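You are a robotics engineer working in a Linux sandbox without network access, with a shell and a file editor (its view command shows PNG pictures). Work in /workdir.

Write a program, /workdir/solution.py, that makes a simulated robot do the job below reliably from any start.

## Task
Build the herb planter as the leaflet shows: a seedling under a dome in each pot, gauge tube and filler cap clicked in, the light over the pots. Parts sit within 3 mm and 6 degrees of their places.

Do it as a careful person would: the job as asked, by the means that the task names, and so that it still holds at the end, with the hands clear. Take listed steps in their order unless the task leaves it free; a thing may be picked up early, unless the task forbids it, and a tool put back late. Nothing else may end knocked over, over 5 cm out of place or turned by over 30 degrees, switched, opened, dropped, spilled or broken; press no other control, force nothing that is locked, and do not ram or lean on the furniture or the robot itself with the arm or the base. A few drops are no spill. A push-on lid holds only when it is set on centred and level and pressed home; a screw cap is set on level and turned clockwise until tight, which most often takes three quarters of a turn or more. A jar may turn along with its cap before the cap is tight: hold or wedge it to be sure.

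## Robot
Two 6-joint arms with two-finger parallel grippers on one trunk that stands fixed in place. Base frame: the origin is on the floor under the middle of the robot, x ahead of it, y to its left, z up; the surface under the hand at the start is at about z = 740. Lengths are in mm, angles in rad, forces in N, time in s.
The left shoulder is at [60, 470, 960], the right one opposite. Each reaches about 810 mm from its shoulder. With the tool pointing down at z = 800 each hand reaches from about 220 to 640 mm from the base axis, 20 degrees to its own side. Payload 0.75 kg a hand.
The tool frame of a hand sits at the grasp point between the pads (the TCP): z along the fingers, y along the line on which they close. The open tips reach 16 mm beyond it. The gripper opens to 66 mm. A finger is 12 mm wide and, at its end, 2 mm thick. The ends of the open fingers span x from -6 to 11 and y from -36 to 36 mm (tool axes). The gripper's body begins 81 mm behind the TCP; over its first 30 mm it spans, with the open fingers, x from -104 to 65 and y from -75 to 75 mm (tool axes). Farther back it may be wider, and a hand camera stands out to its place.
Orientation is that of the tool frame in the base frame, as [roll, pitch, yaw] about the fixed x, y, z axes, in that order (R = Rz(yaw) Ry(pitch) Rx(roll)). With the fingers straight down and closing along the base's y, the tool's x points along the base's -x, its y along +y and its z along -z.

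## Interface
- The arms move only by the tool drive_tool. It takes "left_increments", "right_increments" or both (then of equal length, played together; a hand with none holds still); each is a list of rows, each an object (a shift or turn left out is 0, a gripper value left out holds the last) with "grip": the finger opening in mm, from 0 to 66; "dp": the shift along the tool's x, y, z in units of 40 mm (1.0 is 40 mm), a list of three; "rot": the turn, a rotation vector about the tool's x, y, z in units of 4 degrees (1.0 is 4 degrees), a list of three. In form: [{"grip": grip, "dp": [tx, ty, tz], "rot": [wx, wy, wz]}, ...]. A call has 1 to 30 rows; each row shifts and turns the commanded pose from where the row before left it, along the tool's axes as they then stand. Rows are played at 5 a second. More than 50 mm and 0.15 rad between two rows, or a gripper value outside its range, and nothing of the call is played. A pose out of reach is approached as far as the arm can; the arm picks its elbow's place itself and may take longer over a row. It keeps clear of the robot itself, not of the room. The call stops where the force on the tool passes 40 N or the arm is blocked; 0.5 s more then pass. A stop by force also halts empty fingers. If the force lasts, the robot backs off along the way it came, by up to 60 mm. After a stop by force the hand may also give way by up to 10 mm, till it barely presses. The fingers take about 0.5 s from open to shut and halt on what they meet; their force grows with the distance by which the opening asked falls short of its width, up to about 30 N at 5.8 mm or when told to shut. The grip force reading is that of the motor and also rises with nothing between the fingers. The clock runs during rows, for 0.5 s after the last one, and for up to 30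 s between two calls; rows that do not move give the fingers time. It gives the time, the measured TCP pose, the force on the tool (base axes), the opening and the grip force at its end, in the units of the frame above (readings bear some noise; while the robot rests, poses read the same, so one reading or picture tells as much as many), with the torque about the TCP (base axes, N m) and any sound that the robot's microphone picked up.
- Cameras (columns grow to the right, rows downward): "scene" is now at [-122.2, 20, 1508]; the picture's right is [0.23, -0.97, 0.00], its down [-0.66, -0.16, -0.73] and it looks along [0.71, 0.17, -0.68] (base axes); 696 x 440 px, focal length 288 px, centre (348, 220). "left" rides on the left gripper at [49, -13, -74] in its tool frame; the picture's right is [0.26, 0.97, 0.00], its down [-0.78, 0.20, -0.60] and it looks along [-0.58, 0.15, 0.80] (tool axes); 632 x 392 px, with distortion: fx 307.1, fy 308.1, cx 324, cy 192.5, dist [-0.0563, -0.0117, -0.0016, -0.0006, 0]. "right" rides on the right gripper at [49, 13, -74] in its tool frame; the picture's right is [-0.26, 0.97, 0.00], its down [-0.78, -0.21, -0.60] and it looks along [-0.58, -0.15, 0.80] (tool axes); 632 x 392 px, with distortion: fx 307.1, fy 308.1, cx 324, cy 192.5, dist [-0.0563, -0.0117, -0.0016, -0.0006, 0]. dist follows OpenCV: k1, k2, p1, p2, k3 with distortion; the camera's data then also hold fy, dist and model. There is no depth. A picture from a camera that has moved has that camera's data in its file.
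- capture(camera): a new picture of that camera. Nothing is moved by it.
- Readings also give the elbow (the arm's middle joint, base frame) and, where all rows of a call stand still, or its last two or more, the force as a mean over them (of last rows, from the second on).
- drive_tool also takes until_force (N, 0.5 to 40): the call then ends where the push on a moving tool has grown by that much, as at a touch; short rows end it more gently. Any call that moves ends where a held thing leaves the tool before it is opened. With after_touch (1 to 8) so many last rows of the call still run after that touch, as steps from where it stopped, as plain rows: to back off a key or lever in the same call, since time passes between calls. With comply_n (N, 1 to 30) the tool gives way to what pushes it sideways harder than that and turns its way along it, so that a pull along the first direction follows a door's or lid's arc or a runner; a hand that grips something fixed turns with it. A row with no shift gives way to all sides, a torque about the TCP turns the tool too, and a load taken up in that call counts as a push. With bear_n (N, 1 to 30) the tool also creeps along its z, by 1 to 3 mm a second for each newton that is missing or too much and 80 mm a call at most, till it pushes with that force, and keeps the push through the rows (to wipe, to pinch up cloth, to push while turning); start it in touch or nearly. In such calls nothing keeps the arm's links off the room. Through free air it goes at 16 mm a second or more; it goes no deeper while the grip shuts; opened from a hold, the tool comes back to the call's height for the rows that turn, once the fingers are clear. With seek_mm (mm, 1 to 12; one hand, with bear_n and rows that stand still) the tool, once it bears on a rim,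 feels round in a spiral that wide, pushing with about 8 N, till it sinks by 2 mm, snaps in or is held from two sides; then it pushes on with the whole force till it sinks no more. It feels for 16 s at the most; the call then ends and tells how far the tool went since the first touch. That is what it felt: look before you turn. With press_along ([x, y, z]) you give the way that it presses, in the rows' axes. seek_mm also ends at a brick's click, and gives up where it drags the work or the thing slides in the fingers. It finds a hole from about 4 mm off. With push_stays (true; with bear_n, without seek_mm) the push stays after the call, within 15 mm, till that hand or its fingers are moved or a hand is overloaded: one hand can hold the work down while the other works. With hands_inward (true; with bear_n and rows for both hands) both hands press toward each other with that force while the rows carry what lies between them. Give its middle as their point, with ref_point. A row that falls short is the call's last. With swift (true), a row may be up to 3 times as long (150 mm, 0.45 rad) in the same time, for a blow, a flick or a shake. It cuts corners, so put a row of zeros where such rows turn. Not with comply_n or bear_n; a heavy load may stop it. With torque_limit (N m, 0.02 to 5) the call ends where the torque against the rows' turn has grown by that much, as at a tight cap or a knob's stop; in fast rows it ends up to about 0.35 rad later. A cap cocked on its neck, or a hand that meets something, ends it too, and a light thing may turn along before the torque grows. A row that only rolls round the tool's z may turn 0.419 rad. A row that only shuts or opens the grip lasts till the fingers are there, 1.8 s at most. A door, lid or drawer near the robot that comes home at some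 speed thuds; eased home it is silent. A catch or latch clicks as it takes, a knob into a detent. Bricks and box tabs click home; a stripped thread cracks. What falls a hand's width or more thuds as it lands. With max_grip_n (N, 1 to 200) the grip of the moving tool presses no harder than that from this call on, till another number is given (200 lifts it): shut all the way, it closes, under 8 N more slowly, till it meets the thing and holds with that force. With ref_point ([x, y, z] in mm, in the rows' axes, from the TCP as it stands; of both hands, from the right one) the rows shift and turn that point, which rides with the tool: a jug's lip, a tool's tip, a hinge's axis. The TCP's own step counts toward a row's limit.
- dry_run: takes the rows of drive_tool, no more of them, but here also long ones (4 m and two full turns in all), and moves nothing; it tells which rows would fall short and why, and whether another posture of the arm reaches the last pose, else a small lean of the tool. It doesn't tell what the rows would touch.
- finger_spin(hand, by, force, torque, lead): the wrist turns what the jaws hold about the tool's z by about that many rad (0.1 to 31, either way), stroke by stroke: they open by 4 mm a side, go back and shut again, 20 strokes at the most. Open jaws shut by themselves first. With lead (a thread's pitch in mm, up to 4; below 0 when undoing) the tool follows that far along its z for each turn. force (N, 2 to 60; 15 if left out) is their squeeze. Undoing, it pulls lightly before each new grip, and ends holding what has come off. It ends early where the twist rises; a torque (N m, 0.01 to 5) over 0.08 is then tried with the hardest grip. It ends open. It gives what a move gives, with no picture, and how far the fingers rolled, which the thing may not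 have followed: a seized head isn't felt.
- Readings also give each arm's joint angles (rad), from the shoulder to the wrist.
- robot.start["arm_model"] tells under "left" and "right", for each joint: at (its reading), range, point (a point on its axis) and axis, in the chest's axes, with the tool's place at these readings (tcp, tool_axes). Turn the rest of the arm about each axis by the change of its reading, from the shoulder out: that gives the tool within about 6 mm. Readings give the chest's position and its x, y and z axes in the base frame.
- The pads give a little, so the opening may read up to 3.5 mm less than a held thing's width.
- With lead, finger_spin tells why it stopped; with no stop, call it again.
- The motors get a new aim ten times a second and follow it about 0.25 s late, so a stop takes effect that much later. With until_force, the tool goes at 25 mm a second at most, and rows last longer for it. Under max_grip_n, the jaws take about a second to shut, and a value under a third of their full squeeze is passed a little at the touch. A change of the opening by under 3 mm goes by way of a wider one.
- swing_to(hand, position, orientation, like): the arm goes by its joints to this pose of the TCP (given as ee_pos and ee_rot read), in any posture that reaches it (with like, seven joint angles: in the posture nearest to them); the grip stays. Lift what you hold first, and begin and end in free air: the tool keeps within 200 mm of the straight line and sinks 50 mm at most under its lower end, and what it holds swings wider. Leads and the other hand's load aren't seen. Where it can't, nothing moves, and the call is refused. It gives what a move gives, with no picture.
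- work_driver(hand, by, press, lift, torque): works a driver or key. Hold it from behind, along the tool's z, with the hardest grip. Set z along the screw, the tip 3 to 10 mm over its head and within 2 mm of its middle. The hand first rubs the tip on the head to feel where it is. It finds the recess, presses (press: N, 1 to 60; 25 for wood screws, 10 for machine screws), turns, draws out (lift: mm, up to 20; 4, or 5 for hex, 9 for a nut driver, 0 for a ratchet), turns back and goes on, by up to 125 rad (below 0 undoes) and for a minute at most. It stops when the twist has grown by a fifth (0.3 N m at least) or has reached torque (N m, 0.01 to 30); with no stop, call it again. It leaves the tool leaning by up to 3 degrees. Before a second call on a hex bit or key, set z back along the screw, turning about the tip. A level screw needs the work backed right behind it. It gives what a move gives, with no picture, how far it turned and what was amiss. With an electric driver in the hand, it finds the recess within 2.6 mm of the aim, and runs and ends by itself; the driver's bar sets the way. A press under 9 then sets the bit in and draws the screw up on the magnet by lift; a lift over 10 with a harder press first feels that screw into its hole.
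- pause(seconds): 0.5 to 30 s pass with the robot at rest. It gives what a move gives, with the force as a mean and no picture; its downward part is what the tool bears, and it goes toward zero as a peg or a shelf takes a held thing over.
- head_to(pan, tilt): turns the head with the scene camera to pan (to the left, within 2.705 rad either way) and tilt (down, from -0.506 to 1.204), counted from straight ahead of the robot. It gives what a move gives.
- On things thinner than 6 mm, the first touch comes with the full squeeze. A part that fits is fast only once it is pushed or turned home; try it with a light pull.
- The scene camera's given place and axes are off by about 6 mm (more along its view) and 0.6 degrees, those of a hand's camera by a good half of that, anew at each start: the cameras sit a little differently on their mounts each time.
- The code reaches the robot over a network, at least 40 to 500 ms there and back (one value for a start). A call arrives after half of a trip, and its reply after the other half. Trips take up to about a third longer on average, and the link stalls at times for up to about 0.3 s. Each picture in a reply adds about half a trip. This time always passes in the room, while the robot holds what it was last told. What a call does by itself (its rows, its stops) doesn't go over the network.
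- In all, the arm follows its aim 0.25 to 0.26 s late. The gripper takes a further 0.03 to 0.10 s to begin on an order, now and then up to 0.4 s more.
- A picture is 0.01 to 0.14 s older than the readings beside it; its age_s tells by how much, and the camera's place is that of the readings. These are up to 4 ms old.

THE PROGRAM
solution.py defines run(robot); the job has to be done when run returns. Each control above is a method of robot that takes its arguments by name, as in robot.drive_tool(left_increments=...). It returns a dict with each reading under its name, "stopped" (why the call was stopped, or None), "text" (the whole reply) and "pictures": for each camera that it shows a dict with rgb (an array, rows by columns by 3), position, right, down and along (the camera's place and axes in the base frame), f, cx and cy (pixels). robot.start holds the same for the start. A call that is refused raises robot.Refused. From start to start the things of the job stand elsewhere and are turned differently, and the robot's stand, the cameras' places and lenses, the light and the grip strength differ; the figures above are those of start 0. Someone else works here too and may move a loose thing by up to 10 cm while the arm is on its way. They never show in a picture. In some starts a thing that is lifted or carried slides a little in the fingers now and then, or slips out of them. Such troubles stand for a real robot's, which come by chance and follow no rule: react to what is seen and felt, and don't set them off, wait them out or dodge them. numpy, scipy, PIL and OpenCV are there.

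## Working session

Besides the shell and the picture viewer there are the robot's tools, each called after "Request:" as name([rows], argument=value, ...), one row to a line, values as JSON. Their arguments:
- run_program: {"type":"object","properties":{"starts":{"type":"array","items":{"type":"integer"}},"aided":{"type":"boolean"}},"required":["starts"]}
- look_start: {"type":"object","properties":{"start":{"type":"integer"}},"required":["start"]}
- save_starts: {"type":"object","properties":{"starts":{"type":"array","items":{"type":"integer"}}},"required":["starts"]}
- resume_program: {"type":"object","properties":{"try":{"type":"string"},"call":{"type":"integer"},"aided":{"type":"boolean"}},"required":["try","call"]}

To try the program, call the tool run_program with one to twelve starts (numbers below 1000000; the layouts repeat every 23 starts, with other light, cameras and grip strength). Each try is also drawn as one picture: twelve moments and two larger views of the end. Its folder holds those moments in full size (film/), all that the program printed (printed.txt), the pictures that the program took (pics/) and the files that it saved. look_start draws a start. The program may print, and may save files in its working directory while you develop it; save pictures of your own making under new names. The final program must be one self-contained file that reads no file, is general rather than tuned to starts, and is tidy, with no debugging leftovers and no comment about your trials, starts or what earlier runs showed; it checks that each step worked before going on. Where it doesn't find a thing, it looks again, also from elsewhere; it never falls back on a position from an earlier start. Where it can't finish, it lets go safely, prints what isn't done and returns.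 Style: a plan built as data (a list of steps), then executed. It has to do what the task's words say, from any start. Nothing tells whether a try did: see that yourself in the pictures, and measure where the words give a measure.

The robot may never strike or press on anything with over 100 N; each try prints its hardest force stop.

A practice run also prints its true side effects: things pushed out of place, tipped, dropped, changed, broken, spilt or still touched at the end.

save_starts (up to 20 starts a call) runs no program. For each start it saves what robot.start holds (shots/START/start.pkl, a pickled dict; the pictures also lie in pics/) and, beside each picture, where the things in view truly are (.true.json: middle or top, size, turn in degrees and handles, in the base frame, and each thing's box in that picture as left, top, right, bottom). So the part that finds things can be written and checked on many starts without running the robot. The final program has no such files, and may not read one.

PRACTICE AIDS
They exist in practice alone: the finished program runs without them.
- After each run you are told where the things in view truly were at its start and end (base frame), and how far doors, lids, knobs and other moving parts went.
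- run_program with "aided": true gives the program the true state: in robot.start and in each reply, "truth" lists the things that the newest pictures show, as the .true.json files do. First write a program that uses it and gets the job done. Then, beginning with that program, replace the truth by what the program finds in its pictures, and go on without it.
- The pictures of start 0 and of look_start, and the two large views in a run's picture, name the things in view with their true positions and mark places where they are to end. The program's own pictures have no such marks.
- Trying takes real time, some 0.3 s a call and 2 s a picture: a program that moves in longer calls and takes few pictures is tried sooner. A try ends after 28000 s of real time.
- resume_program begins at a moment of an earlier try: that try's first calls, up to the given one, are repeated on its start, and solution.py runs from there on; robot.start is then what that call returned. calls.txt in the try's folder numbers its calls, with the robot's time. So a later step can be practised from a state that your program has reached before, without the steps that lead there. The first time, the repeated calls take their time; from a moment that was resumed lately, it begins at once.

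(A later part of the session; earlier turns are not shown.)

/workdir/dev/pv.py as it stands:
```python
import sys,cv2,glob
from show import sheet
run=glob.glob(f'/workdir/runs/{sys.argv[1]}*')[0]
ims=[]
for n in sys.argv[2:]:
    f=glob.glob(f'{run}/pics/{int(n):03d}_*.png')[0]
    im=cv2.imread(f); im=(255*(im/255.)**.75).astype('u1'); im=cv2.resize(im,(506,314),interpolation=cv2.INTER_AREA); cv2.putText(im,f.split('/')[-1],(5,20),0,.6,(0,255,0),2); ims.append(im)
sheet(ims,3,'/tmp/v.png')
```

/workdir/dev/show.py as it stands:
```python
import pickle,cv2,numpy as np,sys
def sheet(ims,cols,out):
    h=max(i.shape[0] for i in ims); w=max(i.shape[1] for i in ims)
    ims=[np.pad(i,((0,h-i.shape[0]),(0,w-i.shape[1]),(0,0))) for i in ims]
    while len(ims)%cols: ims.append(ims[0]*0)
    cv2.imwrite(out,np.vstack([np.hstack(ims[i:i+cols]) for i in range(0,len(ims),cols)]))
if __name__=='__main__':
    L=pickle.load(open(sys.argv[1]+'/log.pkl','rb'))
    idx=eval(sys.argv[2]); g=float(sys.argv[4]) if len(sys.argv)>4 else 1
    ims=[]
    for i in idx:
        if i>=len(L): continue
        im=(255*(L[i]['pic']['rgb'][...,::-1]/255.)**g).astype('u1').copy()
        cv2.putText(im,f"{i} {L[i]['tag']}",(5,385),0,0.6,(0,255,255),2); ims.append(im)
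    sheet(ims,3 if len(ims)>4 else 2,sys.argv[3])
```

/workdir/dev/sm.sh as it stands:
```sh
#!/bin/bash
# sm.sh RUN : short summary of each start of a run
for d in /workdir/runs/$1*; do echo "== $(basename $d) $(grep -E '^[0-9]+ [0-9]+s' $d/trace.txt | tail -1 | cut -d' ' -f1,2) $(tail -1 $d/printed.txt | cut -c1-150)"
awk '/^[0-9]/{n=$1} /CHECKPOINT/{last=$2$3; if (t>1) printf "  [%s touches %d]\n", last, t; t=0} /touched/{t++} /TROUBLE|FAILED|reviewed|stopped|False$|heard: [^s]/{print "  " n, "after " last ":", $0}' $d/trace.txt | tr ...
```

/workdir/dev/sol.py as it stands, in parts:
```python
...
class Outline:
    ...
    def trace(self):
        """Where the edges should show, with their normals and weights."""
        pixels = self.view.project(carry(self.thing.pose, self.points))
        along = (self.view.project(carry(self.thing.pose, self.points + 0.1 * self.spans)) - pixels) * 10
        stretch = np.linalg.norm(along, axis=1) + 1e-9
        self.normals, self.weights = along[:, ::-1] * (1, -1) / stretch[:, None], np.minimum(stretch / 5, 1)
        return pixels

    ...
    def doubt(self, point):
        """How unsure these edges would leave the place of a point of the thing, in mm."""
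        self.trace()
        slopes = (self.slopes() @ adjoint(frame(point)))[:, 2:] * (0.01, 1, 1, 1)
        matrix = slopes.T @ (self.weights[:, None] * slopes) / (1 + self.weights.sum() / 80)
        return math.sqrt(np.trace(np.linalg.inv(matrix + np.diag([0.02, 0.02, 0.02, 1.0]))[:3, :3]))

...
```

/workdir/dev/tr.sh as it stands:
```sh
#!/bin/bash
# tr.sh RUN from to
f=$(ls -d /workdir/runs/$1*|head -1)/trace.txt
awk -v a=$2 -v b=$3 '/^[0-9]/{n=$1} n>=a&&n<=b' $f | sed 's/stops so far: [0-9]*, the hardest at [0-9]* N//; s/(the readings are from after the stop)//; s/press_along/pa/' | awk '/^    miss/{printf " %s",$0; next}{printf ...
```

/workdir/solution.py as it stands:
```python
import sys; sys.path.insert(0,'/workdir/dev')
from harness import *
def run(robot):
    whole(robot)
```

```bash
cd /workdir/dev; cp final_037.py ../solution.py; ./sm.sh 039 200
```

```text
== 039_start100 732 1525s undone [] cpu 169
 128 after site_trough101: verdict deck rating 1.03 False
 260 after fillercap: 260 572s r 6 [385.6 -42.4 881.1] F [2.1 0.6 1.1] gap 1.1 0.0 heard: pop
 264 after fillercap: verdict gauge tube rating 1.00 False
 531 after seedling4: TROUBLE something is in the way of the right hand
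 [dome1 touches 2]
== 039_start101 649 1317s undone [] cpu 162
 [fillercap touches 2]
== 039_start102 659 1509s undone [] cpu 149
 168 after site_trough137: verdict deck rating 0.94 False
== 039_start103 686 1450s undone [] cpu 163
 458 after seedling4: TROUBLE the dome is not where it was
 466 after seedling4: reviewed; lost [] missing [] not upright []
 [dome1 touches 4]
== 039_start104 623 1353s undone [] cpu 144
 [float143 touches 2]
 424 after seedling1: verdict seedling 2 rating 1.01 False
 [dome2 touches 2]
== 039_start105 703 1454s undone [] cpu 174
 47 after survey42: TROUBLE the pot is not where it was
 55 after survey42: reviewed; lost [] missing [] not upright []
 [dome2 touches 2]
 [post671 touches 2]
== 039_start106 655 1346s undone [] cpu 150
 [float177 touches 3]
== 039_start107 725 1519s undone [] cpu 173
 189 after deck133: verdict float rating 0.82 False
 [dome2 touches 2]
 687 after dome1: verdict post rating 0.00 False
== 039_start111 861 1966s undone [] cpu 309
 48 after survey42: reviewed; lost ['gauge tube'] missing ['gauge tube'] not upright []
 54 after survey42: reviewed; lost ['gauge tube'] missing ['gauge tube'] not upright []
 60 after survey42: reviewed; lost ['gauge tube'] missing ['gauge tube'] not upright []
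 66 after survey42: reviewed; lost ['gauge tube'] missing ['gauge tube'] not upright []
 72 after survey42: reviewed; lost ['gauge tube'] missing ['gauge tube'] not upright []
 79 after survey42: reviewed; lost ['gauge tube'] missing ['gauge tube'] not upright []
 85 after survey42: reviewed; lost ['gauge tube'] missing ['gauge tube'] not upright []
 92 after survey42: reviewed; lost ['gauge tube'] missing ['gauge tube'] not upright []
 98 after survey42: reviewed; lost ['gauge tube'] missing ['gauge tube'] not upright []
 105 after survey42: reviewed; lost ['gauge tube'] missing ['gauge tube'] not upright []
 112 after survey42: reviewed; lost ['gauge tube'] missing ['gauge tube'] not upright []
 118 after survey42: reviewed; lost ['gauge tube'] missing ['gauge tube'] not upright []
 125 after survey42: reviewed; lost ['gauge tube'] missing ['gauge tube'] not upright []
 132 after survey42: reviewed; lost ['gauge tube'] missing ['gauge tube'] not upright []
 139 after survey42: reviewed; lost ['gauge tube'] missing ['gauge tube'] not upright []
 145 after survey42: reviewed; lost [] missing [] not upright [('gauge tube', [635.0, -246.0, 754.0], 94)]
 247 after site_trough222: verdict deck rating 0.95 False
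 254 after site_trough222: verdict deck rating 0.96 False
 254 after site_trough222: TROUBLE the deck is not in its seat
 277 after site_trough222: verdict deck rating 0.98 False
 [deck283 touches 2]
 312 after deck283: verdict float rating 0.87 False
 399 after fillercap: TROUBLE the pot is not where it was
 407 after fillercap: verdict pot 3 rating 0.00 False
 407 after fillercap: verdict pot 4 rating 0.00 False
 407 after fillercap: reviewed; lost [] missing [] not upright [('gauge tube', [561.0, -426.0, 750.0], 94)]
 854 after lamp848: verdict dome 1 rating 0.89 False
== 039_start93 633 1320s undone [] cpu 167
== 039_start94 698 1617s undone [] cpu 168
 47 after survey42: TROUBLE the pot is not where it was
 55 after survey42: reviewed; lost [] missing [] not upright []
 430 after seedling2: verdict seedling 3 rating 0.99 False
 [dome1 touches 2]
 [dome4 touches 2]
== 039_start95 641 1289s undone [] cpu 137
 [float153 touches 4]
```

```bash
cd /workdir/dev; grep -n CHECKPOINT ../runs/039_start107/trace.txt | tail -12; ls ../runs/039_start107/pics/*.png | tail -4; python pv.py 039_start107 $(ls ../runs/039_start107/pics/*.png | tail -3 | xargs -n1 basename | cut -c1-3)
```

```text
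718:    CHECKPOINT seedling 4 424
765:    CHECKPOINT seedling 3 449
821:    CHECKPOINT seedling 2 479
868:    CHECKPOINT seedling 1 504
934:    CHECKPOINT dome 4 539
1003:    CHECKPOINT dome 3 575
1101:    CHECKPOINT dome 2 626
1166:    CHECKPOINT dome 1 660
1226:    CHECKPOINT post 693
1275:    CHECKPOINT lamp 718
1299:    CHECKPOINT inspect 724
1301:    CHECKPOINT withdraw 725
../runs/039_start107/pics/775_left.png
../runs/039_start107/pics/777_left.png
../runs/039_start107/pics/779_left.png
../runs/039_start107/pics/781_left.png
```

View /tmp/v.png

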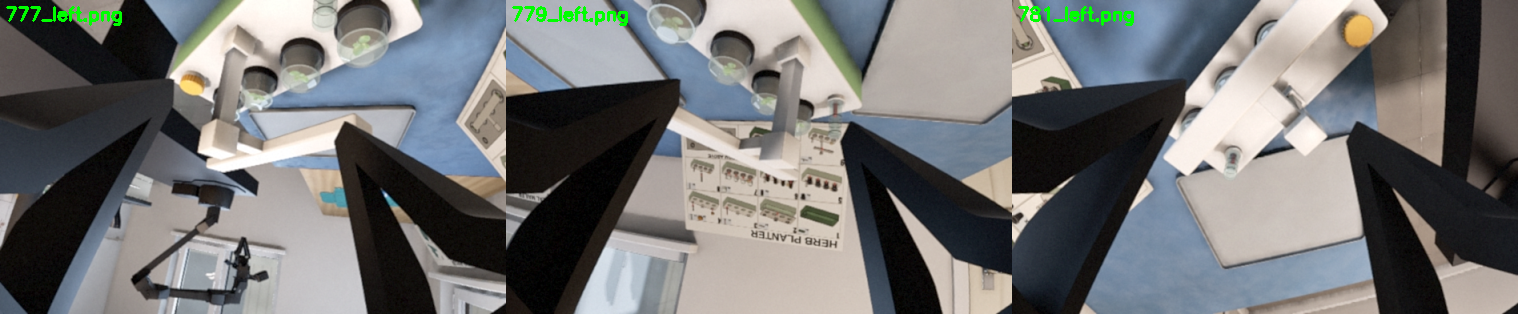

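```bash
cd /workdir/dev; ./tr.sh 039_start100 225 300 250
```

```text
225 503s r 6 [ 294.1 -228. 821.1] F [0.7 1.4 3. ] gap 32.6 0.0 miss [1.4 2.6 0.8] [ 0.2 -0.2 -0.1]
226 505s r 7 [ 292.4 -230.5 821.5] F [0.8 1.7 1.7] gap 32.6 0.0 miss [-0.4 -0.2 1.1] [-0. -0.2 -0. ]
227 507s r 6 [ 292.2 -230. 806.3] F [0. 0.8 2.5] gap 32.6 0.2 
 lowered [-0.4 0.5 -1. ]
228 509s r 6 [ 292.4 -229.9 793.1] F [0.4 1.2 2.8] gap 32.6 0.1 
 lowered [-0.1 0.5 0. ]
229 510s r 3 [ 292.4 -230.1 792.8] F [1.2 1.4 4.7] gap 15.5 32.8 
230 512s r 9 [ 289.1 -233.7 816.2] F [-0.2 -0.4 -5.5] gap 15.5 33.1 
231 517s r 18 [385.4 -48. 914.4] F [1.3 1.2 2.8] gap 15.5 32.7 
232 capture right
 load gauge tube step [0.4 0. 0. ] [ 0.4 0.1 -1. ] doubt [0.3 0.3 1. ] [0.4 0.2 0.8] rating 1.13 seen 117 vs truth 
 refit deck step [0. 0. 0.1] [0.1 0.3 0. ] doubt [0.1 0.1 0.1] [0.2 0.2 0.3] rating 1.02 seen 244 vs truth 
233 520s r 6 [385.9 -46.1 898.7] F [-0.9 -0.6 2. ] gap 15.5 33.0 
234 522s r 7 [386. -46.4 891. ] F [1.4 1.7 0.6] gap 15.5 32.8 miss [ 0.6 -2.2 -5.4] [-0.3 0.1 -0.1]
235 capture right
 load gauge tube step [ 0.3 -0. 0. ] [ 0.5 0.1 -1.3] doubt [0.3 0.3 1. ] [0.3 0.2 0.6] rating 1.04 seen 117 vs truth 
 refit deck step [ 0. 0. -0.] [0. 0.2 0. ] doubt [0.1 0.1 0.1] [0.2 0.1 0.3] rating 1.00 seen 251 vs truth 
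236 524s r 7 [385.2 -45.1 892.1] F [-3.3 -4.6 0.4] gap 15.5 32.7 miss [-0.2 -1.1 2. ] [-0.2 0.1 0.2]
237 526s r 5 [386.7 -41.7 884.4] F [0.7 0.8 2.8] gap 15.5 33.1 
 lowered [1.6 2.9 4.2]
238 528s r 7 [383. -44.5 868.1] F [1.1 0.9 2.5] gap 15.5 32.8 
 lowered [-2.3 -0. -0.1]
239 530s r 7 [386. -44.3 868.9] F [1. 1.3 2.6] gap 15.5 33.0 miss [ 1. -0.2 0.7] [-0.1 -0.3 0.2]
240 532s r 7 [384.6 -45.2 867.1] F [-0.3 -1.3 1.3] gap 15.5 32.8 miss [-1.1 -1.3 -1.2] [-0.4 0.3 -0.3]
241 534s r 7 [385.4 -44.7 865.3] F [-0.3 -0.3 1.6] gap 15.5 33.3 miss [ 0.3 -0.1 -2.6] [0.1 0.2 0.1]
242 536s r 7 [386.3 -44.1 867.2] F [-3.3 -4.8 1.2] gap 15.5 33.0 miss [1.1 0.3 0.1] [ 0.1 -0.1 0. ]
243 538s r 7 [384.6 -42.4 868.2] F [-0.3 0. 1.9] gap 15.5 33.4 miss [-1.2 1.9 0.5] [0.2 0. 0.3]
244 540s r 7 [384.7 -44.7 866.2] F [-3.5 -3.9 -0.7] gap 15.5 32.5 miss [-0.3 -1.6 -2. ] [-0.3 -0. -0.2]
245 542s r 7 [386.1 -44.9 867.2] F [2.6 3. 1.5] gap 15.5 33.1 miss [ 1.2 -0.5 -0. ] [-0.2 -0.1 0.3]
246 545s r 14 {'bear_n': 3.0, 'pa': [-0.03, 0.0, 1.0]} [385.4 -43.8 859.8] F [1.6 0.7 3.2] gap 15.5 33.4 
 touched [0.3 0.4 3.7]
247 547s r 5 [384.3 -45.3 859. ] F [-2.8 -3.2 2.5] gap 15.5 33.1 
 pressed 3.8835409752049634 [-1.1 -1.3 2.9]
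248 548s r 4 [384.4 -45.4 859.2] F [-3. -4.9 0.4] gap 15.5 33.5 
 rested [-1.3 -1.6 3.1]
249 551s r 3 [384.7 -45.7 859.2] F [ 2.2 2. -0.1] gap 32.6 0.0 
250 553s r 10 [385.9 -43.9 890.9] F [ 0.8 0.5 -3.1] gap 32.6 0.2 
251 554s r 0 {'position': [385.9, -43.9, 905.9], 'orientation': [3.14, -0.04, -1.55]} [383.8 -46.7 896.3] F [-6.4 -9.4 -0.4] gap 32.6 0.0 
252 556s r 6 [380.2 -73. 903.5] F [4.6 6.7 0.6] gap 32.6 0.1 
253 capture right
 refit deck step [ 0. 0. -0.4] [-0.2 -0.8 0. ] doubt [0.1 0.1 0.1] [0.2 0.2 0.3] rating 1.00 seen 273 vs truth 
 fit_seated gauge tube step [ 0.4 0.3 -0. ] [-0.5 -0. 2.6] doubt [0.5 0.3 2. ] [0.3 0.5 1. ] rating 1.20 seen 158 vs truth 
 fit_seated gauge tube step [ 0.2 0.5 -0. ] [-0.6 -0.3 2.9] doubt [0.5 0.4 4. ] [0.3 0.5 1.1] rating 1.20 seen 157 vs truth 
 verdict gauge tube rating 1.20 True
254 560s r 8 [385.3 -42.6 909.6] F [0.9 2.2 2.7] gap 1.1 0.1 
255 562s r 7 [386.9 -44.7 899. ] F [4. 4. 2.] gap 1.1 0.0 miss [ 1. -2.8 -5.9] [-0.5 -0.1 -0.6]
256 capture right
 refit deck step [ 0. 0. -0.] [-0.1 -0.4 0. ] doubt [0.1 0.1 0.1] [0.2 0.2 0.3] rating 0.97 seen 195 vs truth 
257 564s r 7 [386.9 -42.8 894.6] F [3. 3.5 1.7] gap 1.1 0.1 miss [ 1.2 -0.4 1.7] [ 0.3 -0.3 0.2]
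258 568s r 14 {'bear_n': 3.0, 'pa': [-0.01, 0.02, 1.0]} [387. -41. 881.2] F [1.3 1.2 6.7] gap 1.1 0.2 heard: snap
 poked [1.4 1.3 2.3]
259 570s r 8 [386.6 -41.5 881.2] F [ 0. -2. 9.9] gap 1.1 0.1 
 pressed 10 [1. 0.9 2.3]
260 572s r 6 [385.6 -42.4 881.1] F [2.1 0.6 1.1] gap 1.1 0.0 heard: pop
261 574s r 9 [386.1 -42.2 905. ] F [ 1.9 1.6 -3.8] gap 1.1 0.0 
262 575s r 0 {'position': [386.1, -42.2, 920.0], 'orientation': [-3.13, -0.02, -1.82]} [384. -45.1 911.3] F [-6.1 -9.2 -2.3] gap 1.1 0.0 
263 578s r 11 [359.9 -61.3 904.2] F [5.3 7. 0.6] gap 1.1 0.0 
264 capture right
 refit deck step [ 0. 0. -0.1] [-0. -0.1 0. ] doubt [0.1 0.1 0.1] [0.1 0.2 0.2] rating 0.95 seen 327 vs truth 
 fit_seated gauge tube step [1.1 1. 0. ] [ 0.4 -1.6 -0.2] doubt [2.4 1.7 2. ] [0.7 0.6 1.9] rating 0.85 seen 45 vs truth 
 fit_seated gauge tube step [-3.9 9.5 0. ] [-3.6 -1.7 -1.7] doubt [2.7 1.8 4. ] [0.9 0.7 2.4] rating 1.00 seen 45 vs truth 
 verdict gauge tube rating 1.00 False
265 582s r 9 [ 314.3 -47.9 1003.7] F [ 5.4 10.3 2.3] gap 65.9 0.2 
266 capture right
267 585s r 11 [ 329.5 -94.7 1006.3] F [5. 9.3 1.2] gap 65.9 0.0 
268 capture right
269 588s r 13 [ 395.9 -118.9 1015.4] F [1.2 2.5 1.9] gap 65.9 0.1 
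270 capture right
 refit deck step [0. 0. 0.1] [-0. -0.1 0. ] doubt [0.1 0.1 0.1] [0.1 0.1 0.3] rating 1.03 seen 917 vs truth 
 fit_seated gauge tube step [-1.8 0.7 0. ] [-0.5 -1.5 -0.4] doubt [0.4 0.4 2. ] [0.3 0.3 0.4] rating 1.14 seen 273 vs truth 
 fit_seated gauge tube step [-2.3 1. -0. ] [-0.7 -1.9 -0.4] doubt [0.4 0.5 4. ] [0.3 0.3 0.4] rating 1.15 seen 270 vs truth 
 verdict gauge tube rating 1.14 True
271 594s r 10 [385.3 -44.8 908.9] F [2.1 2.9 3. ] gap 1.9 0.1 
272 596s r 7 [386.5 -42.4 905.5] F [-1.6 -0.9 0.5] gap 1.9 0.0 miss [0.9 0.2 0.6] [-0. -0.2 0.1]
273 capture right
 refit deck step [ 0. 0. -0.1] [0.4 0.5 0. ] doubt [0.1 0.1 0.1] [0.2 0.2 0.3] rating 1.03 seen 187 vs truth 
274 598s r 6 [386. -42.1 892.4] F [ 0.3 -0.4 1.5] gap 1.9 0.1 miss [ 0.2 0.1 -0.5] [ 0. 0. -0.3]
275 602s r 14 {'bear_n': 3.0, 'pa': [-0.01, 0.02, 1.0]} [386.2 -41.4 881. ] F [0.9 0.7 3.7] gap 1.9 0.1 heard: snap
 poked [0.4 0.8 2.1]
276 604s r 8 [385.9 -41.9 881. ] F [ 0.5 -0.1 10.1] gap 1.9 0.0 
 pressed 10 [0.1 0.3 2.1]
277 606s r 6 [384.8 -43.6 881.3] F [ 0.5 -0.2 -0.3] gap 1.9 0.0 
278 608s r 9 [386.4 -42.1 906. ] F [ 1.7 2.7 -2.6] gap 1.9 0.1 
279 609s r 0 {'position': [386.4, -42.1, 921.0], 'orientation': [-3.13, -0.03, -1.83]} [384.3 -44.8 913. ] F [ -6.7 -10.1 -1.8] gap 1.9 0.1 
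 CHECKPOINT gauge tube 279
 route 0.2 pot True left tilt 0 q [-0.28, 0.86, 1.09, -0.0, 1.19, -0.54] [0.85, 0.38, 1.89, -0.0, 0.88, -0.45]
280 615s r 22 [ 166. -562.3 1020. ] F [ 3. -1.8 1. ] gap 1.9 0.1 
281 618s l 15 [566.5 615.3 854.9] F [-5.6 -2.2 2.2] gap 3.0 0.0 
282 capture left
 refit pot step [0. 0. 0.] [-0.4 -0. 0. ] doubt [0.1 0.1 0. ] [0.3 0.2 0.6] rating 0.94 seen 158 vs truth 
283 621s l 6 [582.1 615.1 818.4] F [-6.1 -1. 1.7] gap 63.6 0.0 
284 623s l 7 [589.2 617.9 823.1] F [ 0.5 -0.1 2.7] gap 63.6 0.1 miss [2.3 1.7 2. ] [ 0.5 -0.4 0.1]
285 capture left
 refit pot step [ 0. 0. -0.] [ 0.2 -0.2 0. ] doubt [0.1 0.1 0. ] [0.2 0.1 0.3] rating 1.06 seen 244 vs truth 
286 625s l 6 [586.4 615.6 815. ] F [2. 0.2 2.8] gap 63.6 0.0 miss [-0.7 -0.4 0.8] [-0.2 -0.2 -0.1]
287 627s l 5 [586. 614.7 803.5] F [-10.3 -2. 0.9] gap 63.6 0.1 
 lowered [-1.1 -1.2 -2.8]
288 628s l 4 [588.6 615.9 800.1] F [0.1 0.1 2.2] gap 63.6 0.0 
 lowered [ 1.5 -0.1 2.5]
289 630s l 7 [585.7 616.2 793.6] F [-2.3 0. 0.8] gap 63.6 0.0 miss [-1.4 0.2 -4. ] [ 0. -0.1 -0.1]
290 632s l 7 [587.2 616.8 800.2] F [-0.8 -0.5 2.3] gap 63.6 0.0 miss [0.3 0.8 3. ] [ 0.1 0.1 -0.1]
291 634s l 3 [587.5 616.9 800. ] F [-0.2 -0.1 4.1] gap 48.8 32.7 
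292 636s l 9 [588.5 615.7 819. ] F [ 1.3 0.9 -4.2] gap 48.8 33.5 
293 641s l 17 [547.6 366.3 957.6] F [11.3 -2.4 0.9] gap 48.8 33.1 
294 645s l 17 [320.5 172.2 896.4] F [ 0.2 -0.1 2.6] gap 48.8 33.5 
295 capture left
 load pot step [-0.1 -1.4 0. ] [ 0.2 0.2 -0.1] doubt [0.6 0.4 1. ] [0.1 0.2 0.3] rating 1.01 seen 232 vs truth 
 refit deck step [ 0. 0. -0.1] [-0.2 -0.1 0. ] doubt [0.1 0.1 0.1] [0.2 0.2 0.2] rating 1.00 seen 301 vs truth 
296 648s l 6 [319.3 171.1 882.7] F [ 0.8 -1. 2.2] gap 48.8 33.1 
297 650s l 6 [321.3 169.2 877.9] F [ 0.9 -0.9 2.7] gap 48.8 33.0 miss [ 1.4 -0.2 0.4] [ 0.2 -0.3 0. ]
298 capture left
 load pot step [-0.2 -1.4 0. ] [0.2 0.2 0. ] doubt [0.6 0.4 1. ] [0.1 0.2 0.3] rating 1.07 seen 232 vs truth 
 refit deck step [0. 0. 0.] [ 0.1 -0.4 0. ] doubt [0.1 0.1 0.1] [0.2 0.1 0.2] rating 1.02 seen 318 vs truth 
299 652s l 6 [319.5 169.4 870.2] F [-1. 0. 2.3] gap 48.8 32.9 miss [-0.9 0.1 -1.5] [-0.1 -0. -0.1]
300 654s l 6 [320.2 168.5 856.6] F [ 0.7 -1.2 2.9] gap 48.8 33.5 
 lowered [-0.6 -0.6 1.2]
```

```bash
cd /workdir/dev; ./tr.sh 039_start100 512 545 250
```

```text
512 1064s r 6 [320.3 171.1 878.8] F [-1.7 -5.5 0.9] gap 41.8 32.7 miss [ 1.3 -0.1 6.3] [ 0.2 -0.1 0. ]
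513 1066s r 6 [319.7 171.1 874.4] F [1. 1.6 2. ] gap 41.8 33.0 miss [0.6 0. 1.3] [0.6 0. 0.1]
514 1068s r 5 [319.1 169.7 859.6] F [-2.2 -6.8 1.6] gap 41.8 33.3 
 lowered [ 0.2 -2. -3.2]
515 1070s r 5 [317.2 170.8 847.7] F [ -4.7 -10.9 2.3] gap 41.8 32.6 
 lowered [-2. -1. -3.3]
516 1072s r 7 [320.4 173.6 850.5] F [-1.9 -3.5 0.9] gap 41.8 33.0 miss [ 1.6 2.5 -0.4] [ 0.6 -0. 0.2]
517 1074s r 7 [319.7 172.1 851.8] F [0.9 2.8 0.7] gap 41.8 32.4 miss [0.7 0.5 0.9] [ 0.1 -0. -0.1]
518 1076s r 7 [318.6 170.2 848.5] F [1.8 6.2 0.3] gap 41.8 32.9 miss [-0.4 -1.6 -2.8] [-0.3 -0.2 -0.2]
519 1078s r 7 [318.6 171.1 851.9] F [0.2 2.7 0.7] gap 41.8 33.1 miss [-0.4 0.3 2. ] [0.2 0.3 0.3]
520 1081s r 14 {'bear_n': 3.0, 'pa': [0.64, 0.02, 0.77]} [319.3 173.6 847.6] F [-1.5 -3.9 5.9] gap 41.8 33.1 
 touched [0.6 2.7 9.2]
521 1084s r 10 [318.1 170.5 844.9] F [ 1.7 4.5 10.3] gap 41.8 33.0 
 pressed 6.510068011290007 [-1.1 -0.9 6.5]
522 1086s r 7 [317.5 170. 842.4] F [ -3.2 -10.7 2.2] gap 41.8 32.7 
 rested [-1.6 -1.6 4. ]
523 1088s r 11 [319.9 175.7 878.8] F [ 0.1 0.2 -4.2] gap 41.8 33.5 
524 1090s r 7 [321.3 174.4 905.2] F [0.9 3.9 1.2] gap 41.8 32.6 miss [ 2.6 4.2 26.8] [ 2.1 -0.7 0. ]
525 capture right
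 load dome step [ 1.7 -7.1 -0.4] [ 0.1 -0.2 -0.2] doubt [0.6 0.2 0.9] [0.1 0.1 0.3] rating 0.82 seen 127 vs truth 
 refit deck step [0. 0. 0.] [0. 0. 0.] doubt [0.1 0.1 0.3] [0.7 0.5 0.6] rating 0.78 seen 31 vs truth 
526 1095s r 17 [317.5 170.8 875.2] F [ 0.2 -0.5 0.7] gap 41.8 33.0 miss [-1.7 0.2 2.5] [ 0.2 -0.2 -0. ]
527 1097s r 7 [320.9 170.7 874.8] F [0.5 0.1 1.8] gap 41.8 32.0 miss [1.7 0.1 1.9] [ 0.3 -0. 0.4]
528 1099s r 7 [318.6 171.2 872.9] F [1.2 3.5 2.3] gap 41.8 33.0 miss [-1.2 0.4 -0.5] [ 0. -0. -0.3]
529 1101s r 5 [316.8 170.9 859.1] F [ -4.9 -11.3 -0.6] gap 41.8 33.0 
 lowered [-2.6 -0.1 -2.9]
530 1102s r 5 [319.9 173. 857. ] F [ 0.6 -1. 3.6] gap 41.8 32.4 
 lowered [0.8 2.5 5.9]
531 1104s r 7 [321.3 171.9 856.1] F [2.9 6.6 8.1] gap 41.8 33.1 
 TROUBLE something is in the way of the right hand
532 1106s r 3 [321.4 171.9 856. ] F [3.3 5.9 8.1] gap 41.8 33.0 
533 1108s r 10 [319.9 166.8 879.6] F [ 2. 6.9 -2.7] gap 41.8 32.1 
534 1109s r 0 {'position': [319.41, 165.52, 894.36], 'orientation': [3.14, 0.56, -2.08]} [317.7 161.6 877.1] F [ -4.4 -11.3 -2.1] gap 41.8 32.8 
535 1114s r 22 [ 442.8 -149.4 792.2] F [0.9 1. 3.1] gap 41.8 32.6 
536 capture right
 load dome step [ 0.6 -8.3 -0.2] [-0.6 0. 1. ] doubt [0.6 0.2 0.9] [0.1 0.2 0.2] rating 0.80 seen 127 vs truth 
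537 1117s r 7 [ 442.4 -153.2 786.1] F [0.9 0.1 0.7] gap 41.8 32.4 miss [-2.7 -3.2 -5.4] [-0.4 0.6 -0.4]
538 1118s r 4 [ 443.5 -151. 781.9] F [-6.9 -3.1 2.6] gap 41.8 31.8 
 lowered [-1.5 -0.9 0.4]
539 1120s r 9 {'bear_n': 3.0, 'pa': [0.5, -0.0, 0.87]} [ 445.9 -148.8 774.8] F [-3.4 -2.6 6.7] gap 41.8 32.8 
540 1122s r 5 [ 445.9 -148.8 774.9] F [-2.1 0.3 3. ] gap 41.8 32.4 
541 1123s r 3 [ 445.4 -149.2 774.6] F [-2.4 -1.4 0.4] gap 52.9 0.0 
542 1126s r 10 [ 445.5 -145. 812.6] F [ 0.2 0.2 -4.7] gap 52.9 0.0 
543 1127s r 0 {'position': [445.5, -145.0, 827.6], 'orientation': [3.1, 0.54, -1.6]} [ 440.6 -148.2 811.4] F [ 1.6 0.5 -2.7] gap 52.9 0.1 
 route 4.1 dome True right tilt 39 q [0.47, 0.68, 1.73, 1.07, 0.69, -1.95] [1.21, 0.96, 0.91, -0.17, 0.6, 0.26]
544 1130s r 9 [ 445.4 -164.3 840.5] F [1.4 0.3 2.6] gap 52.9 0.0 
545 capture right
 refit dome step [0. 0. 0.] [-0.2 -1.7 0. ] doubt [0.1 0.1 0. ] [0.1 0.3 0.5] rating 0.97 seen 130 vs truth 
```

```bash
cd /workdir/dev; ./tr.sh 039_start111 221 284 230
```

```text
221 570s l 10 [338.6 102.9 977.3] F [ 5.1 -6.2 1.3] gap 18.8 0.1 
222 capture left
 refit trough step [ 0. 0. -0.1] [ 1. -0.5 0. ] doubt [0.1 0.1 0.2] [0.2 0.8 0.5] rating 1.02 seen 165 vs truth 
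 CHECKPOINT site_trough 222
 route 0.6 deck True left tilt 0 q [0.1, 0.57, 1.74, 0.01, 0.83, 0.06] [0.9, 0.76, 1.18, -0.0, 1.2, 2.46]
223 577s l 17 [481.5 416. 841.7] F [0.7 0. 2.1] gap 18.8 0.1 
224 capture left
 refit deck step [ 0. 0. -0.3] [-0.1 -0.4 0. ] doubt [0.1 0.1 0.1] [0.2 0.1 0.3] rating 0.99 seen 314 vs truth 
225 580s l 6 [488.3 420.3 807.8] F [-4.5 0.3 1.8] gap 40.9 0.1 
226 582s l 7 [497. 421.5 809.8] F [-4.2 1.3 0.8] gap 40.9 0.1 miss [2.8 1. 0.9] [ 0. -0.4 -0.1]
227 capture left
 refit deck step [0. 0. 0.1] [-0.3 -0.1 0. ] doubt [0.1 0.1 0.1] [0.1 0.1 0.2] rating 0.98 seen 402 vs truth 
228 585s l 6 [495.9 421. 803.6] F [ 0.8 -0.5 2.2] gap 40.9 0.1 miss [1.9 0.5 1.7] [-0.1 -0.4 0. ]
229 587s l 7 [493.8 420.8 801.8] F [-0.4 0.5 1.1] gap 40.9 0.1 miss [-0.4 0.3 -0.2] [0. 0.1 0.2]
230 589s l 5 [494.2 420.3 790.9] F [0.8 0.3 2.2] gap 40.9 0.0 
 lowered [ 0.2 -0.3 0.4]
231 590s l 5 [493.5 420.8 779.2] F [1. 0.8 2.9] gap 40.9 0.1 
 lowered [-0.6 0.1 0. ]
232 592s l 3 [493.4 420.7 778.9] F [0.6 0.4 6.4] gap 25.4 24.6 
233 594s l 9 [490.6 419.4 799.2] F [ 2. 0.4 -6.7] gap 25.4 25.2 
234 601s l 27 [219.8 138.3 933.6] F [-0.4 -1.2 0.7] gap 25.4 24.7 
235 capture left
 load deck step [-0.2 -0.2 -0.1] [ 0.5 0.5 -1.4] doubt [0.2 0.1 0.1] [0.1 0.1 0.2] rating 0.94 seen 304 vs truth 
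 refit trough step [ 0. 0. -0.1] [0.4 1.7 0. ] doubt [0.1 0.1 0.2] [0.5 0.3 0.5] rating 1.14 seen 117 vs truth 
236 605s l 13 [389.7 54.7 850. ] F [ 0.3 -0.9 0.5] gap 25.4 25.2 
237 608s l 7 [392.8 54.3 846.3] F [ 2.4 -1.6 -0.3] gap 25.4 24.7 miss [ 1.4 1.4 -2.7] [ 0.1 -0.3 -0.2]
238 capture left
 load deck step [-0.2 -0.1 -0.1] [ 0.4 0.5 -1.3] doubt [0.2 0.1 0.1] [0.1 0.1 0.2] rating 0.91 seen 305 vs truth 
 refit trough step [0. 0. 0.] [0. 0. 0.] doubt [0.1 0.1 0.3] [0.7 0.9 0.6] rating 0.33 seen 20 vs truth 
239 610s l 6 [391.7 53.1 842.6] F [1.2 0.1 0.7] gap 25.4 24.8 miss [-0. -0.2 2.3] [-0.1 0.1 0.2]
240 612s l 7 [391.6 52.7 839.7] F [-0.7 0. 0.4] gap 25.4 24.6 miss [-0.1 -0.5 -1. ] [-0.1 -0.1 0.1]
241 616s l 14 {'bear_n': 3.0, 'pa': [-0.04, -0.02, 1.0]} [390.7 51.4 828.1] F [0. 0.6 4.5] gap 25.4 25.4 
 touched [-1.1 -1.9 0.2]
242 618s l 4 [390.7 51.4 828.1] F [ 0.2 -1.8 0. ] gap 25.4 25.0 
 rested [-1.2 -2. 0.3]
243 619s l 3 [389.7 52.5 828.3] F [0.2 1.1 0.1] gap 41.6 0.1 
244 622s l 9 [390.6 51. 857.6] F [ 0.5 -0.7 -4.4] gap 41.6 0.0 
245 622s l 0 {'position': [390.6, 51.0, 872.6], 'orientation': [3.13, -0.02, -1.55]} [387.4 54.9 860.3] F [-3.9 5.2 -1.8] gap 41.6 0.1 
246 625s l 10 [ 396.4 39. 1022. ] F [ 9.7 -11.1 3.3] gap 41.6 0.0 
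247 capture left
 refit trough step [ 0. 0. -0.2] [-2.5 2.3 0. ] doubt [0.1 0.1 0.2] [0.4 0.5 0.7] rating 1.05 seen 89 vs truth 
 fit_seated deck step [-0.2 0.4 0.1] [ 2.6 -3.1 0.7] doubt [0.3 0.6 0.2] [0.3 0.2 0.7] rating 0.95 seen 339 vs truth 
 fit_seated deck step [-0.2 0.2 0.1] [ 2.7 -3.3 1.1] doubt [0.3 0.6 0.2] [0.3 0.3 0.7] rating 0.97 seen 339 vs truth 
 verdict deck rating 0.95 False
248 632s l 21 [ 390.6 70.9 1005.5] F [ 6.5 -6.9 0.3] gap 65.3 0.0 
249 637s l 21 [381.8 107.1 985.5] F [ 7.1 -7.5 0.9] gap 65.3 0.1 
250 capture left
251 641s l 16 [299.2 98.1 990.1] F [ 4. -5.2 0.5] gap 65.3 0.0 
252 capture left
253 645s l 13 [284.9 35.6 998.1] F [ 0.3 -1. 2.2] gap 65.3 0.0 
254 capture left
 refit trough step [0. 0. 0.2] [2.8 0.3 0. ] doubt [0.1 0.1 0.1] [0.1 0.8 0.6] rating 0.76 seen 205 vs truth 
 fit_seated deck step [-0. 0.3 0. ] [-0.4 -3.8 -0.3] doubt [0.1 0.3 0.1] [0.1 0.1 0.2] rating 0.96 seen 1161 vs truth 
 fit_seated deck step [-0. 0.3 0. ] [-0.4 -3.8 -0.3] doubt [0.1 0.3 0.1] [0.1 0.1 0.2] rating 0.96 seen 1161 vs truth 
 verdict deck rating 0.96 False
 TROUBLE the deck is not in its seat
 route 0.0 deck True left tilt 0 q [0.9, 0.77, 1.16, 0.01, 1.22, -0.68] [0.9, 0.76, 1.18, -0.0, 1.2, -0.68]
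255 655s l 18 [388.2 60.8 890.2] F [ 0.7 -0.4 3.3] gap 65.3 0.1 
256 capture left
 refit deck step [ 0. 0. -0.1] [-0.1 0.2 0. ] doubt [0.1 0.1 0.1] [0.1 0.2 0.3] rating 0.99 seen 324 vs truth 
257 658s l 6 [390.4 50.5 859.2] F [-0.3 -1.7 3.7] gap 40.6 0.0 
258 660s l 7 [391.6 49.3 856.8] F [ 1.5 -0.2 1.7] gap 40.6 0.2 miss [ 0.7 1. -1.7] [ 0.5 -0.1 -0.1]
259 capture left
 refit deck step [0. 0. 0.1] [-0.1 -0.3 0. ] doubt [0.1 0.1 0.1] [0.1 0.2 0.2] rating 0.94 seen 306 vs truth 
260 662s l 7 [390.9 48.1 850.8] F [-3.7 4.8 0.8] gap 40.6 0.1 miss [ 0. 0. -0.7] [-0.1 -0. 0.2]
261 664s l 5 [391.8 47.1 842. ] F [ 0.8 -0.9 2.5] gap 40.6 0.0 
 lowered [ 0.8 -1. 2.1]
262 666s l 6 [390.7 48.4 827.8] F [ 1.1 -1.7 1.6] gap 40.6 0.2 
 lowered [-0.4 0.2 -1.1]
263 668s l 3 [390.5 48.5 826.6] F [-3.2 4.3 3.4] gap 25.4 25.3 
264 670s l 9 [389.4 49.5 845.1] F [ 1.2 -0.7 -5.6] gap 25.4 24.8 
265 674s l 13 [220.1 139.8 929.3] F [ 2.9 -1.9 -0.3] gap 25.4 24.8 
266 capture left
 load deck step [-0.4 -0.2 -0.1] [-0.6 0.4 -0.3] doubt [0.2 0.1 0.1] [0.1 0.1 0.2] rating 0.84 seen 262 vs truth 
 refit trough step [0. 0. 0.] [-0.6 -3.1 0. ] doubt [0.1 0.1 0.1] [0.4 0.2 0.4] rating 0.93 seen 191 vs truth 
267 678s l 13 [388. 51.1 848. ] F [-0.9 0.5 1.5] gap 25.4 25.3 
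268 680s l 7 [393.4 51.5 848.2] F [-1. -0.2 1.4] gap 25.4 24.5 miss [3.2 1.8 0.2] [ 0.1 -0.1 -0.1]
269 capture left
 load deck step [-0.4 -0.2 -0.1] [-0.5 0.4 -0.2] doubt [0.2 0.1 0.1] [0.1 0.1 0.2] rating 0.87 seen 261 vs truth 
 refit trough step [0. 0. 0.] [0. 0. 0.] doubt [0.1 0.1 0.3] [0.6 1. 0.9] rating 0.56 seen 6 vs truth 
270 683s l 6 [390.6 50.4 839. ] F [0.2 0. 0.7] gap 25.4 25.3 miss [ 0.2 0.5 -0.4] [ 0.1 -0.1 0.3]
271 687s l 14 {'bear_n': 3.0, 'pa': [0.03, 0.03, 1.0]} [390.4 48.4 826.9] F [0.5 0.6 3.3] gap 25.4 24.8 
 touched [-0.1 -1.8 -0.1]
272 688s l 4 [389.7 49.6 826.9] F [-2.3 2.2 -2.4] gap 25.4 25.0 
 rested [-0.9 -0.3 0. ]
273 690s l 3 [389.3 49.6 826.9] F [ 1.9 -2.3 0. ] gap 41.6 0.1 
274 692s l 9 [388.8 48.8 857.5] F [ 1.5 -2. -3.8] gap 41.6 0.1 
275 693s l 0 {'position': [388.8, 48.8, 872.5], 'orientation': [-3.12, 0.02, 1.6]} [385.9 52.3 859.6] F [-1.9 2. -1.2] gap 41.6 0.0 
276 696s l 10 [ 354.9 129.6 1018.1] F [ 6.6 -6.1 1.7] gap 41.6 0.0 
277 capture left
 refit trough step [0. 0. 0.] [ 0.7 -2.2 0. ] doubt [0.1 0.1 0.1] [0.3 1.1 1. ] rating 1.11 seen 46 vs truth 
 fit_seated deck step [0.1 0.5 0. ] [-1.6 3.1 0.2] doubt [0.3 0.6 0.1] [0.2 0.3 0.7] rating 0.98 seen 310 vs truth 
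 fit_seated deck step [0.2 0.6 0. ] [-1.6 3.3 0.4] doubt [0.3 0.6 0.1] [0.2 0.4 0.7] rating 0.97 seen 310 vs truth 
 verdict deck rating 0.98 False
278 701s l 11 [384.2 102.4 998.4] F [ 0.6 -0.1 2.5] gap 66.0 0.0 
279 capture left
280 705s l 16 [303.1 92.2 990.6] F [ 4.5 -6.1 1.1] gap 66.0 0.0 
281 capture left
282 709s l 13 [289.9 31.3 997.2] F [ 0. -0.4 2.4] gap 66.0 0.1 
283 capture left
 refit trough step [ 0. 0. -0.] [-1.3 1.1 0. ] doubt [0.1 0.1 0.1] [0.1 0.6 0.6] rating 0.98 seen 185 vs truth 
 fit_seated deck step [0. 0.4 0. ] [-0.2 1.5 -0.3] doubt [0.1 0.3 0.1] [0.1 0.1 0.2] rating 0.97 seen 1166 vs truth 
 fit_seated deck step [0. 0.4 0. ] [-0.2 1.5 -0.3] doubt [0.1 0.3 0.1] [0.1 0.1 0.2] rating 0.97 seen 1166 vs truth 
 verdict deck rating 0.97 True
 CHECKPOINT deck 283
 route 0.0 float True right tilt 0 q [0.24, 0.7, 1.27, -0.0, 1.17, 0.24] [0.9, 0.74, 1.19, 0.0, 1.21, 0.64]
284 720s l 21 [ 175.9 558. 1018.6] F [3.3 1.8 0.7] gap 66.0 0.0 
```

```bash
cd /workdir/dev; cat > vstat.py <<'E'
import glob,re,numpy as np,collections
R=collections.defaultdict(list)
for f in sorted(glob.glob('/workdir/runs/03[4-9]*/trace.txt')+glob.glob('/workdir/runs/04*/trace.txt')):
    fits=[]; n=0
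    for l in open(f):
        if l[0].isdigit(): n=int(l.split()[0])
        m=re.match(r'\s+fit_seated (.*?) step \[(.*?)\] \[(.*?)\] doubt.*rating (\S+) seen (\S+)',l)
        if m: fits.append((np.array(m[2].split(),float),np.array(m[3].split(),float),float(m[4]),float(m[5])))
        m=re.match(r'\s+verdict (.*?) rating (\S+) (\w+)',l)
        if m:
            if len(fits)>=2:
                a,b=fits[-2:]; g=b if b[2]>a[2]+.08 else a
                R[re.sub(r' \d','',m[1])].append((np.hypot(*g[1][:2]),g[1][2],np.hypot(*g[0][:2]),g[2],g[3],m[3],f[14:-10],n,a))
            fits=[]
for k,v in R.items():
    A=np.array([x[:5] for x in v if x[5]=='True' and x[4]>20])
    print(k,len(v),'true: lat %.1f/%.1f z %.1f..%.1f tilt %.1f/%.1f rating>%.2f'%(np.percentile(A[:,0],95),A[:,0].max(),A[:,1].min(),A[:,1].max(),np.percentile(A[:,2],95),A[:,2].max(),A[:,3].min()))
    for x in v:
        if x[5]=='False' and x[3]>.7: print('    F lat %.1f z %.1f tilt %.1f r %.2f seen %.0f'%x[:5],x[6],x[7],'| narrow lat %.1f z %.1f tilt %.1f r %.2f'%(np.hypot(*x[8][1][:2]),x[8][1][2],np.hypot(*x[8][0][:2]),x[8][2]))
E
python vstat.py | cut -c1-150
```

```text
deck 29 true: lat 3.1/3.3 z -3.3..0.1 tilt 0.5/3.5 rating>0.87
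    F lat 4.0 z -0.2 tilt 0.1 r 1.03 seen 353 039_start100 128 | narrow lat 4.0 z -0.2 tilt 0.1 r 1.03
    F lat 3.6 z -0.6 tilt 0.2 r 0.94 seen 402 039_start102 168 | narrow lat 3.6 z -0.6 tilt 0.2 r 0.94
    F lat 4.0 z 0.7 tilt 0.4 r 0.95 seen 339 039_start111 247 | narrow lat 4.0 z 0.7 tilt 0.4 r 0.95
    F lat 3.8 z -0.3 tilt 0.3 r 0.96 seen 1161 039_start111 254 | narrow lat 3.8 z -0.3 tilt 0.3 r 0.96
    F lat 3.5 z 0.2 tilt 0.5 r 0.98 seen 310 039_start111 277 | narrow lat 3.5 z 0.2 tilt 0.5 r 0.98
float 28 true: lat 1.5/1.7 z -1.5..1.4 tilt 2.8/3.6 rating>0.66
    F lat 1.1 z 4.7 tilt 1.0 r 0.83 seen 26 035_start85 142 | narrow lat 0.0 z 0.7 tilt 0.5 r 0.73
    F lat 3.4 z 7.8 tilt 0.2 r 0.78 seen 26 035_start87 167 | narrow lat 0.3 z 1.2 tilt 1.0 r 0.67
    F lat 2.5 z 6.6 tilt 0.7 r 0.76 seen 30 035_start97 148 | narrow lat 1.1 z 0.3 tilt 2.1 r 0.56
    F lat 2.6 z 5.9 tilt 0.6 r 0.82 seen 28 039_start107 189 | narrow lat 0.9 z 0.4 tilt 2.7 r 0.68
    F lat 0.8 z 1.2 tilt 0.9 r 0.79 seen 28 039_start111 312 | narrow lat 0.8 z 1.2 tilt 0.9 r 0.79
filler cap 20 true: lat 1.9/2.0 z -0.5..2.6 tilt 1.9/2.9 rating>0.96
pot 104 true: lat 1.4/1.6 z -0.5..2.2 tilt 1.7/2.0 rating>0.86
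seedling 99 true: lat 1.5/2.8 z -2.4..2.0 tilt 1.9/10.1 rating>0.56
    F lat 2.2 z -6.7 tilt 2.1 r 0.72 seen 23 035_start85 401 | narrow lat 1.5 z -4.3 tilt 4.6 r 0.62
    F lat 3.7 z -1.9 tilt 3.0 r 0.97 seen 42 035_start89 420 | narrow lat 0.5 z -0.9 tilt 1.0 r 0.83
    F lat 4.1 z -1.2 tilt 4.0 r 1.01 seen 41 039_start104 424 | narrow lat 0.6 z -0.1 tilt 0.8 r 0.83
    F lat 3.7 z -1.2 tilt 2.9 r 0.99 seen 42 039_start94 430 | narrow lat 1.0 z -0.2 tilt 0.9 r 0.86
dome 182 true: lat 2.3/3.3 z -1.7..2.3 tilt 3.7/4.7 rating>0.65
    F lat 0.4 z 4.4 tilt 4.7 r 0.79 seen 108 035_start97 521 | narrow lat 0.4 z 4.4 tilt 4.7 r 0.79
    F lat 1.6 z 4.6 tilt 7.9 r 0.89 seen 43 039_start111 854 | narrow lat 1.1 z 0.0 tilt 0.1 r 0.72
post 24 true: lat 0.8/2.2 z -2.4..0.1 tilt 1.3/1.9 rating>0.80
    F lat 3.1 z -5.4 tilt 2.3 r 1.02 seen 48 035_start85 680 | narrow lat 0.6 z 0.4 tilt 0.4 r 0.92
    F lat 2.8 z -8.1 tilt 2.5 r 1.01 seen 45 039_start107 687 | narrow lat 0.7 z -0.1 tilt 0.5 r 0.92
lamp 45 true: lat 2.7/3.1 z -1.2..1.8 tilt 3.9/4.3 rating>0.79
    F lat 4.1 z -0.6 tilt 3.5 r 1.07 seen 156 035_start84 795 | narrow lat 4.1 z -0.6 tilt 3.5 r 1.07
gauge tube 12 true: lat 1.4/1.6 z -1.2..2.6 tilt 2.2/2.4 rating>0.64
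    F lat 0.8 z -1.8 tilt 7.3 r 1.25 seen 114 035_start85 228 | narrow lat 0.8 z -1.8 tilt 7.3 r 1.25
    F lat 1.3 z -0.9 tilt 8.2 r 1.23 seen 111 035_start85 244 | narrow lat 1.3 z -0.9 tilt 8.2 r 1.23
    F lat 4.0 z -1.7 tilt 10.3 r 1.00 seen 45 039_start100 264 | narrow lat 1.6 z -0.2 tilt 1.5 r 0.85
```

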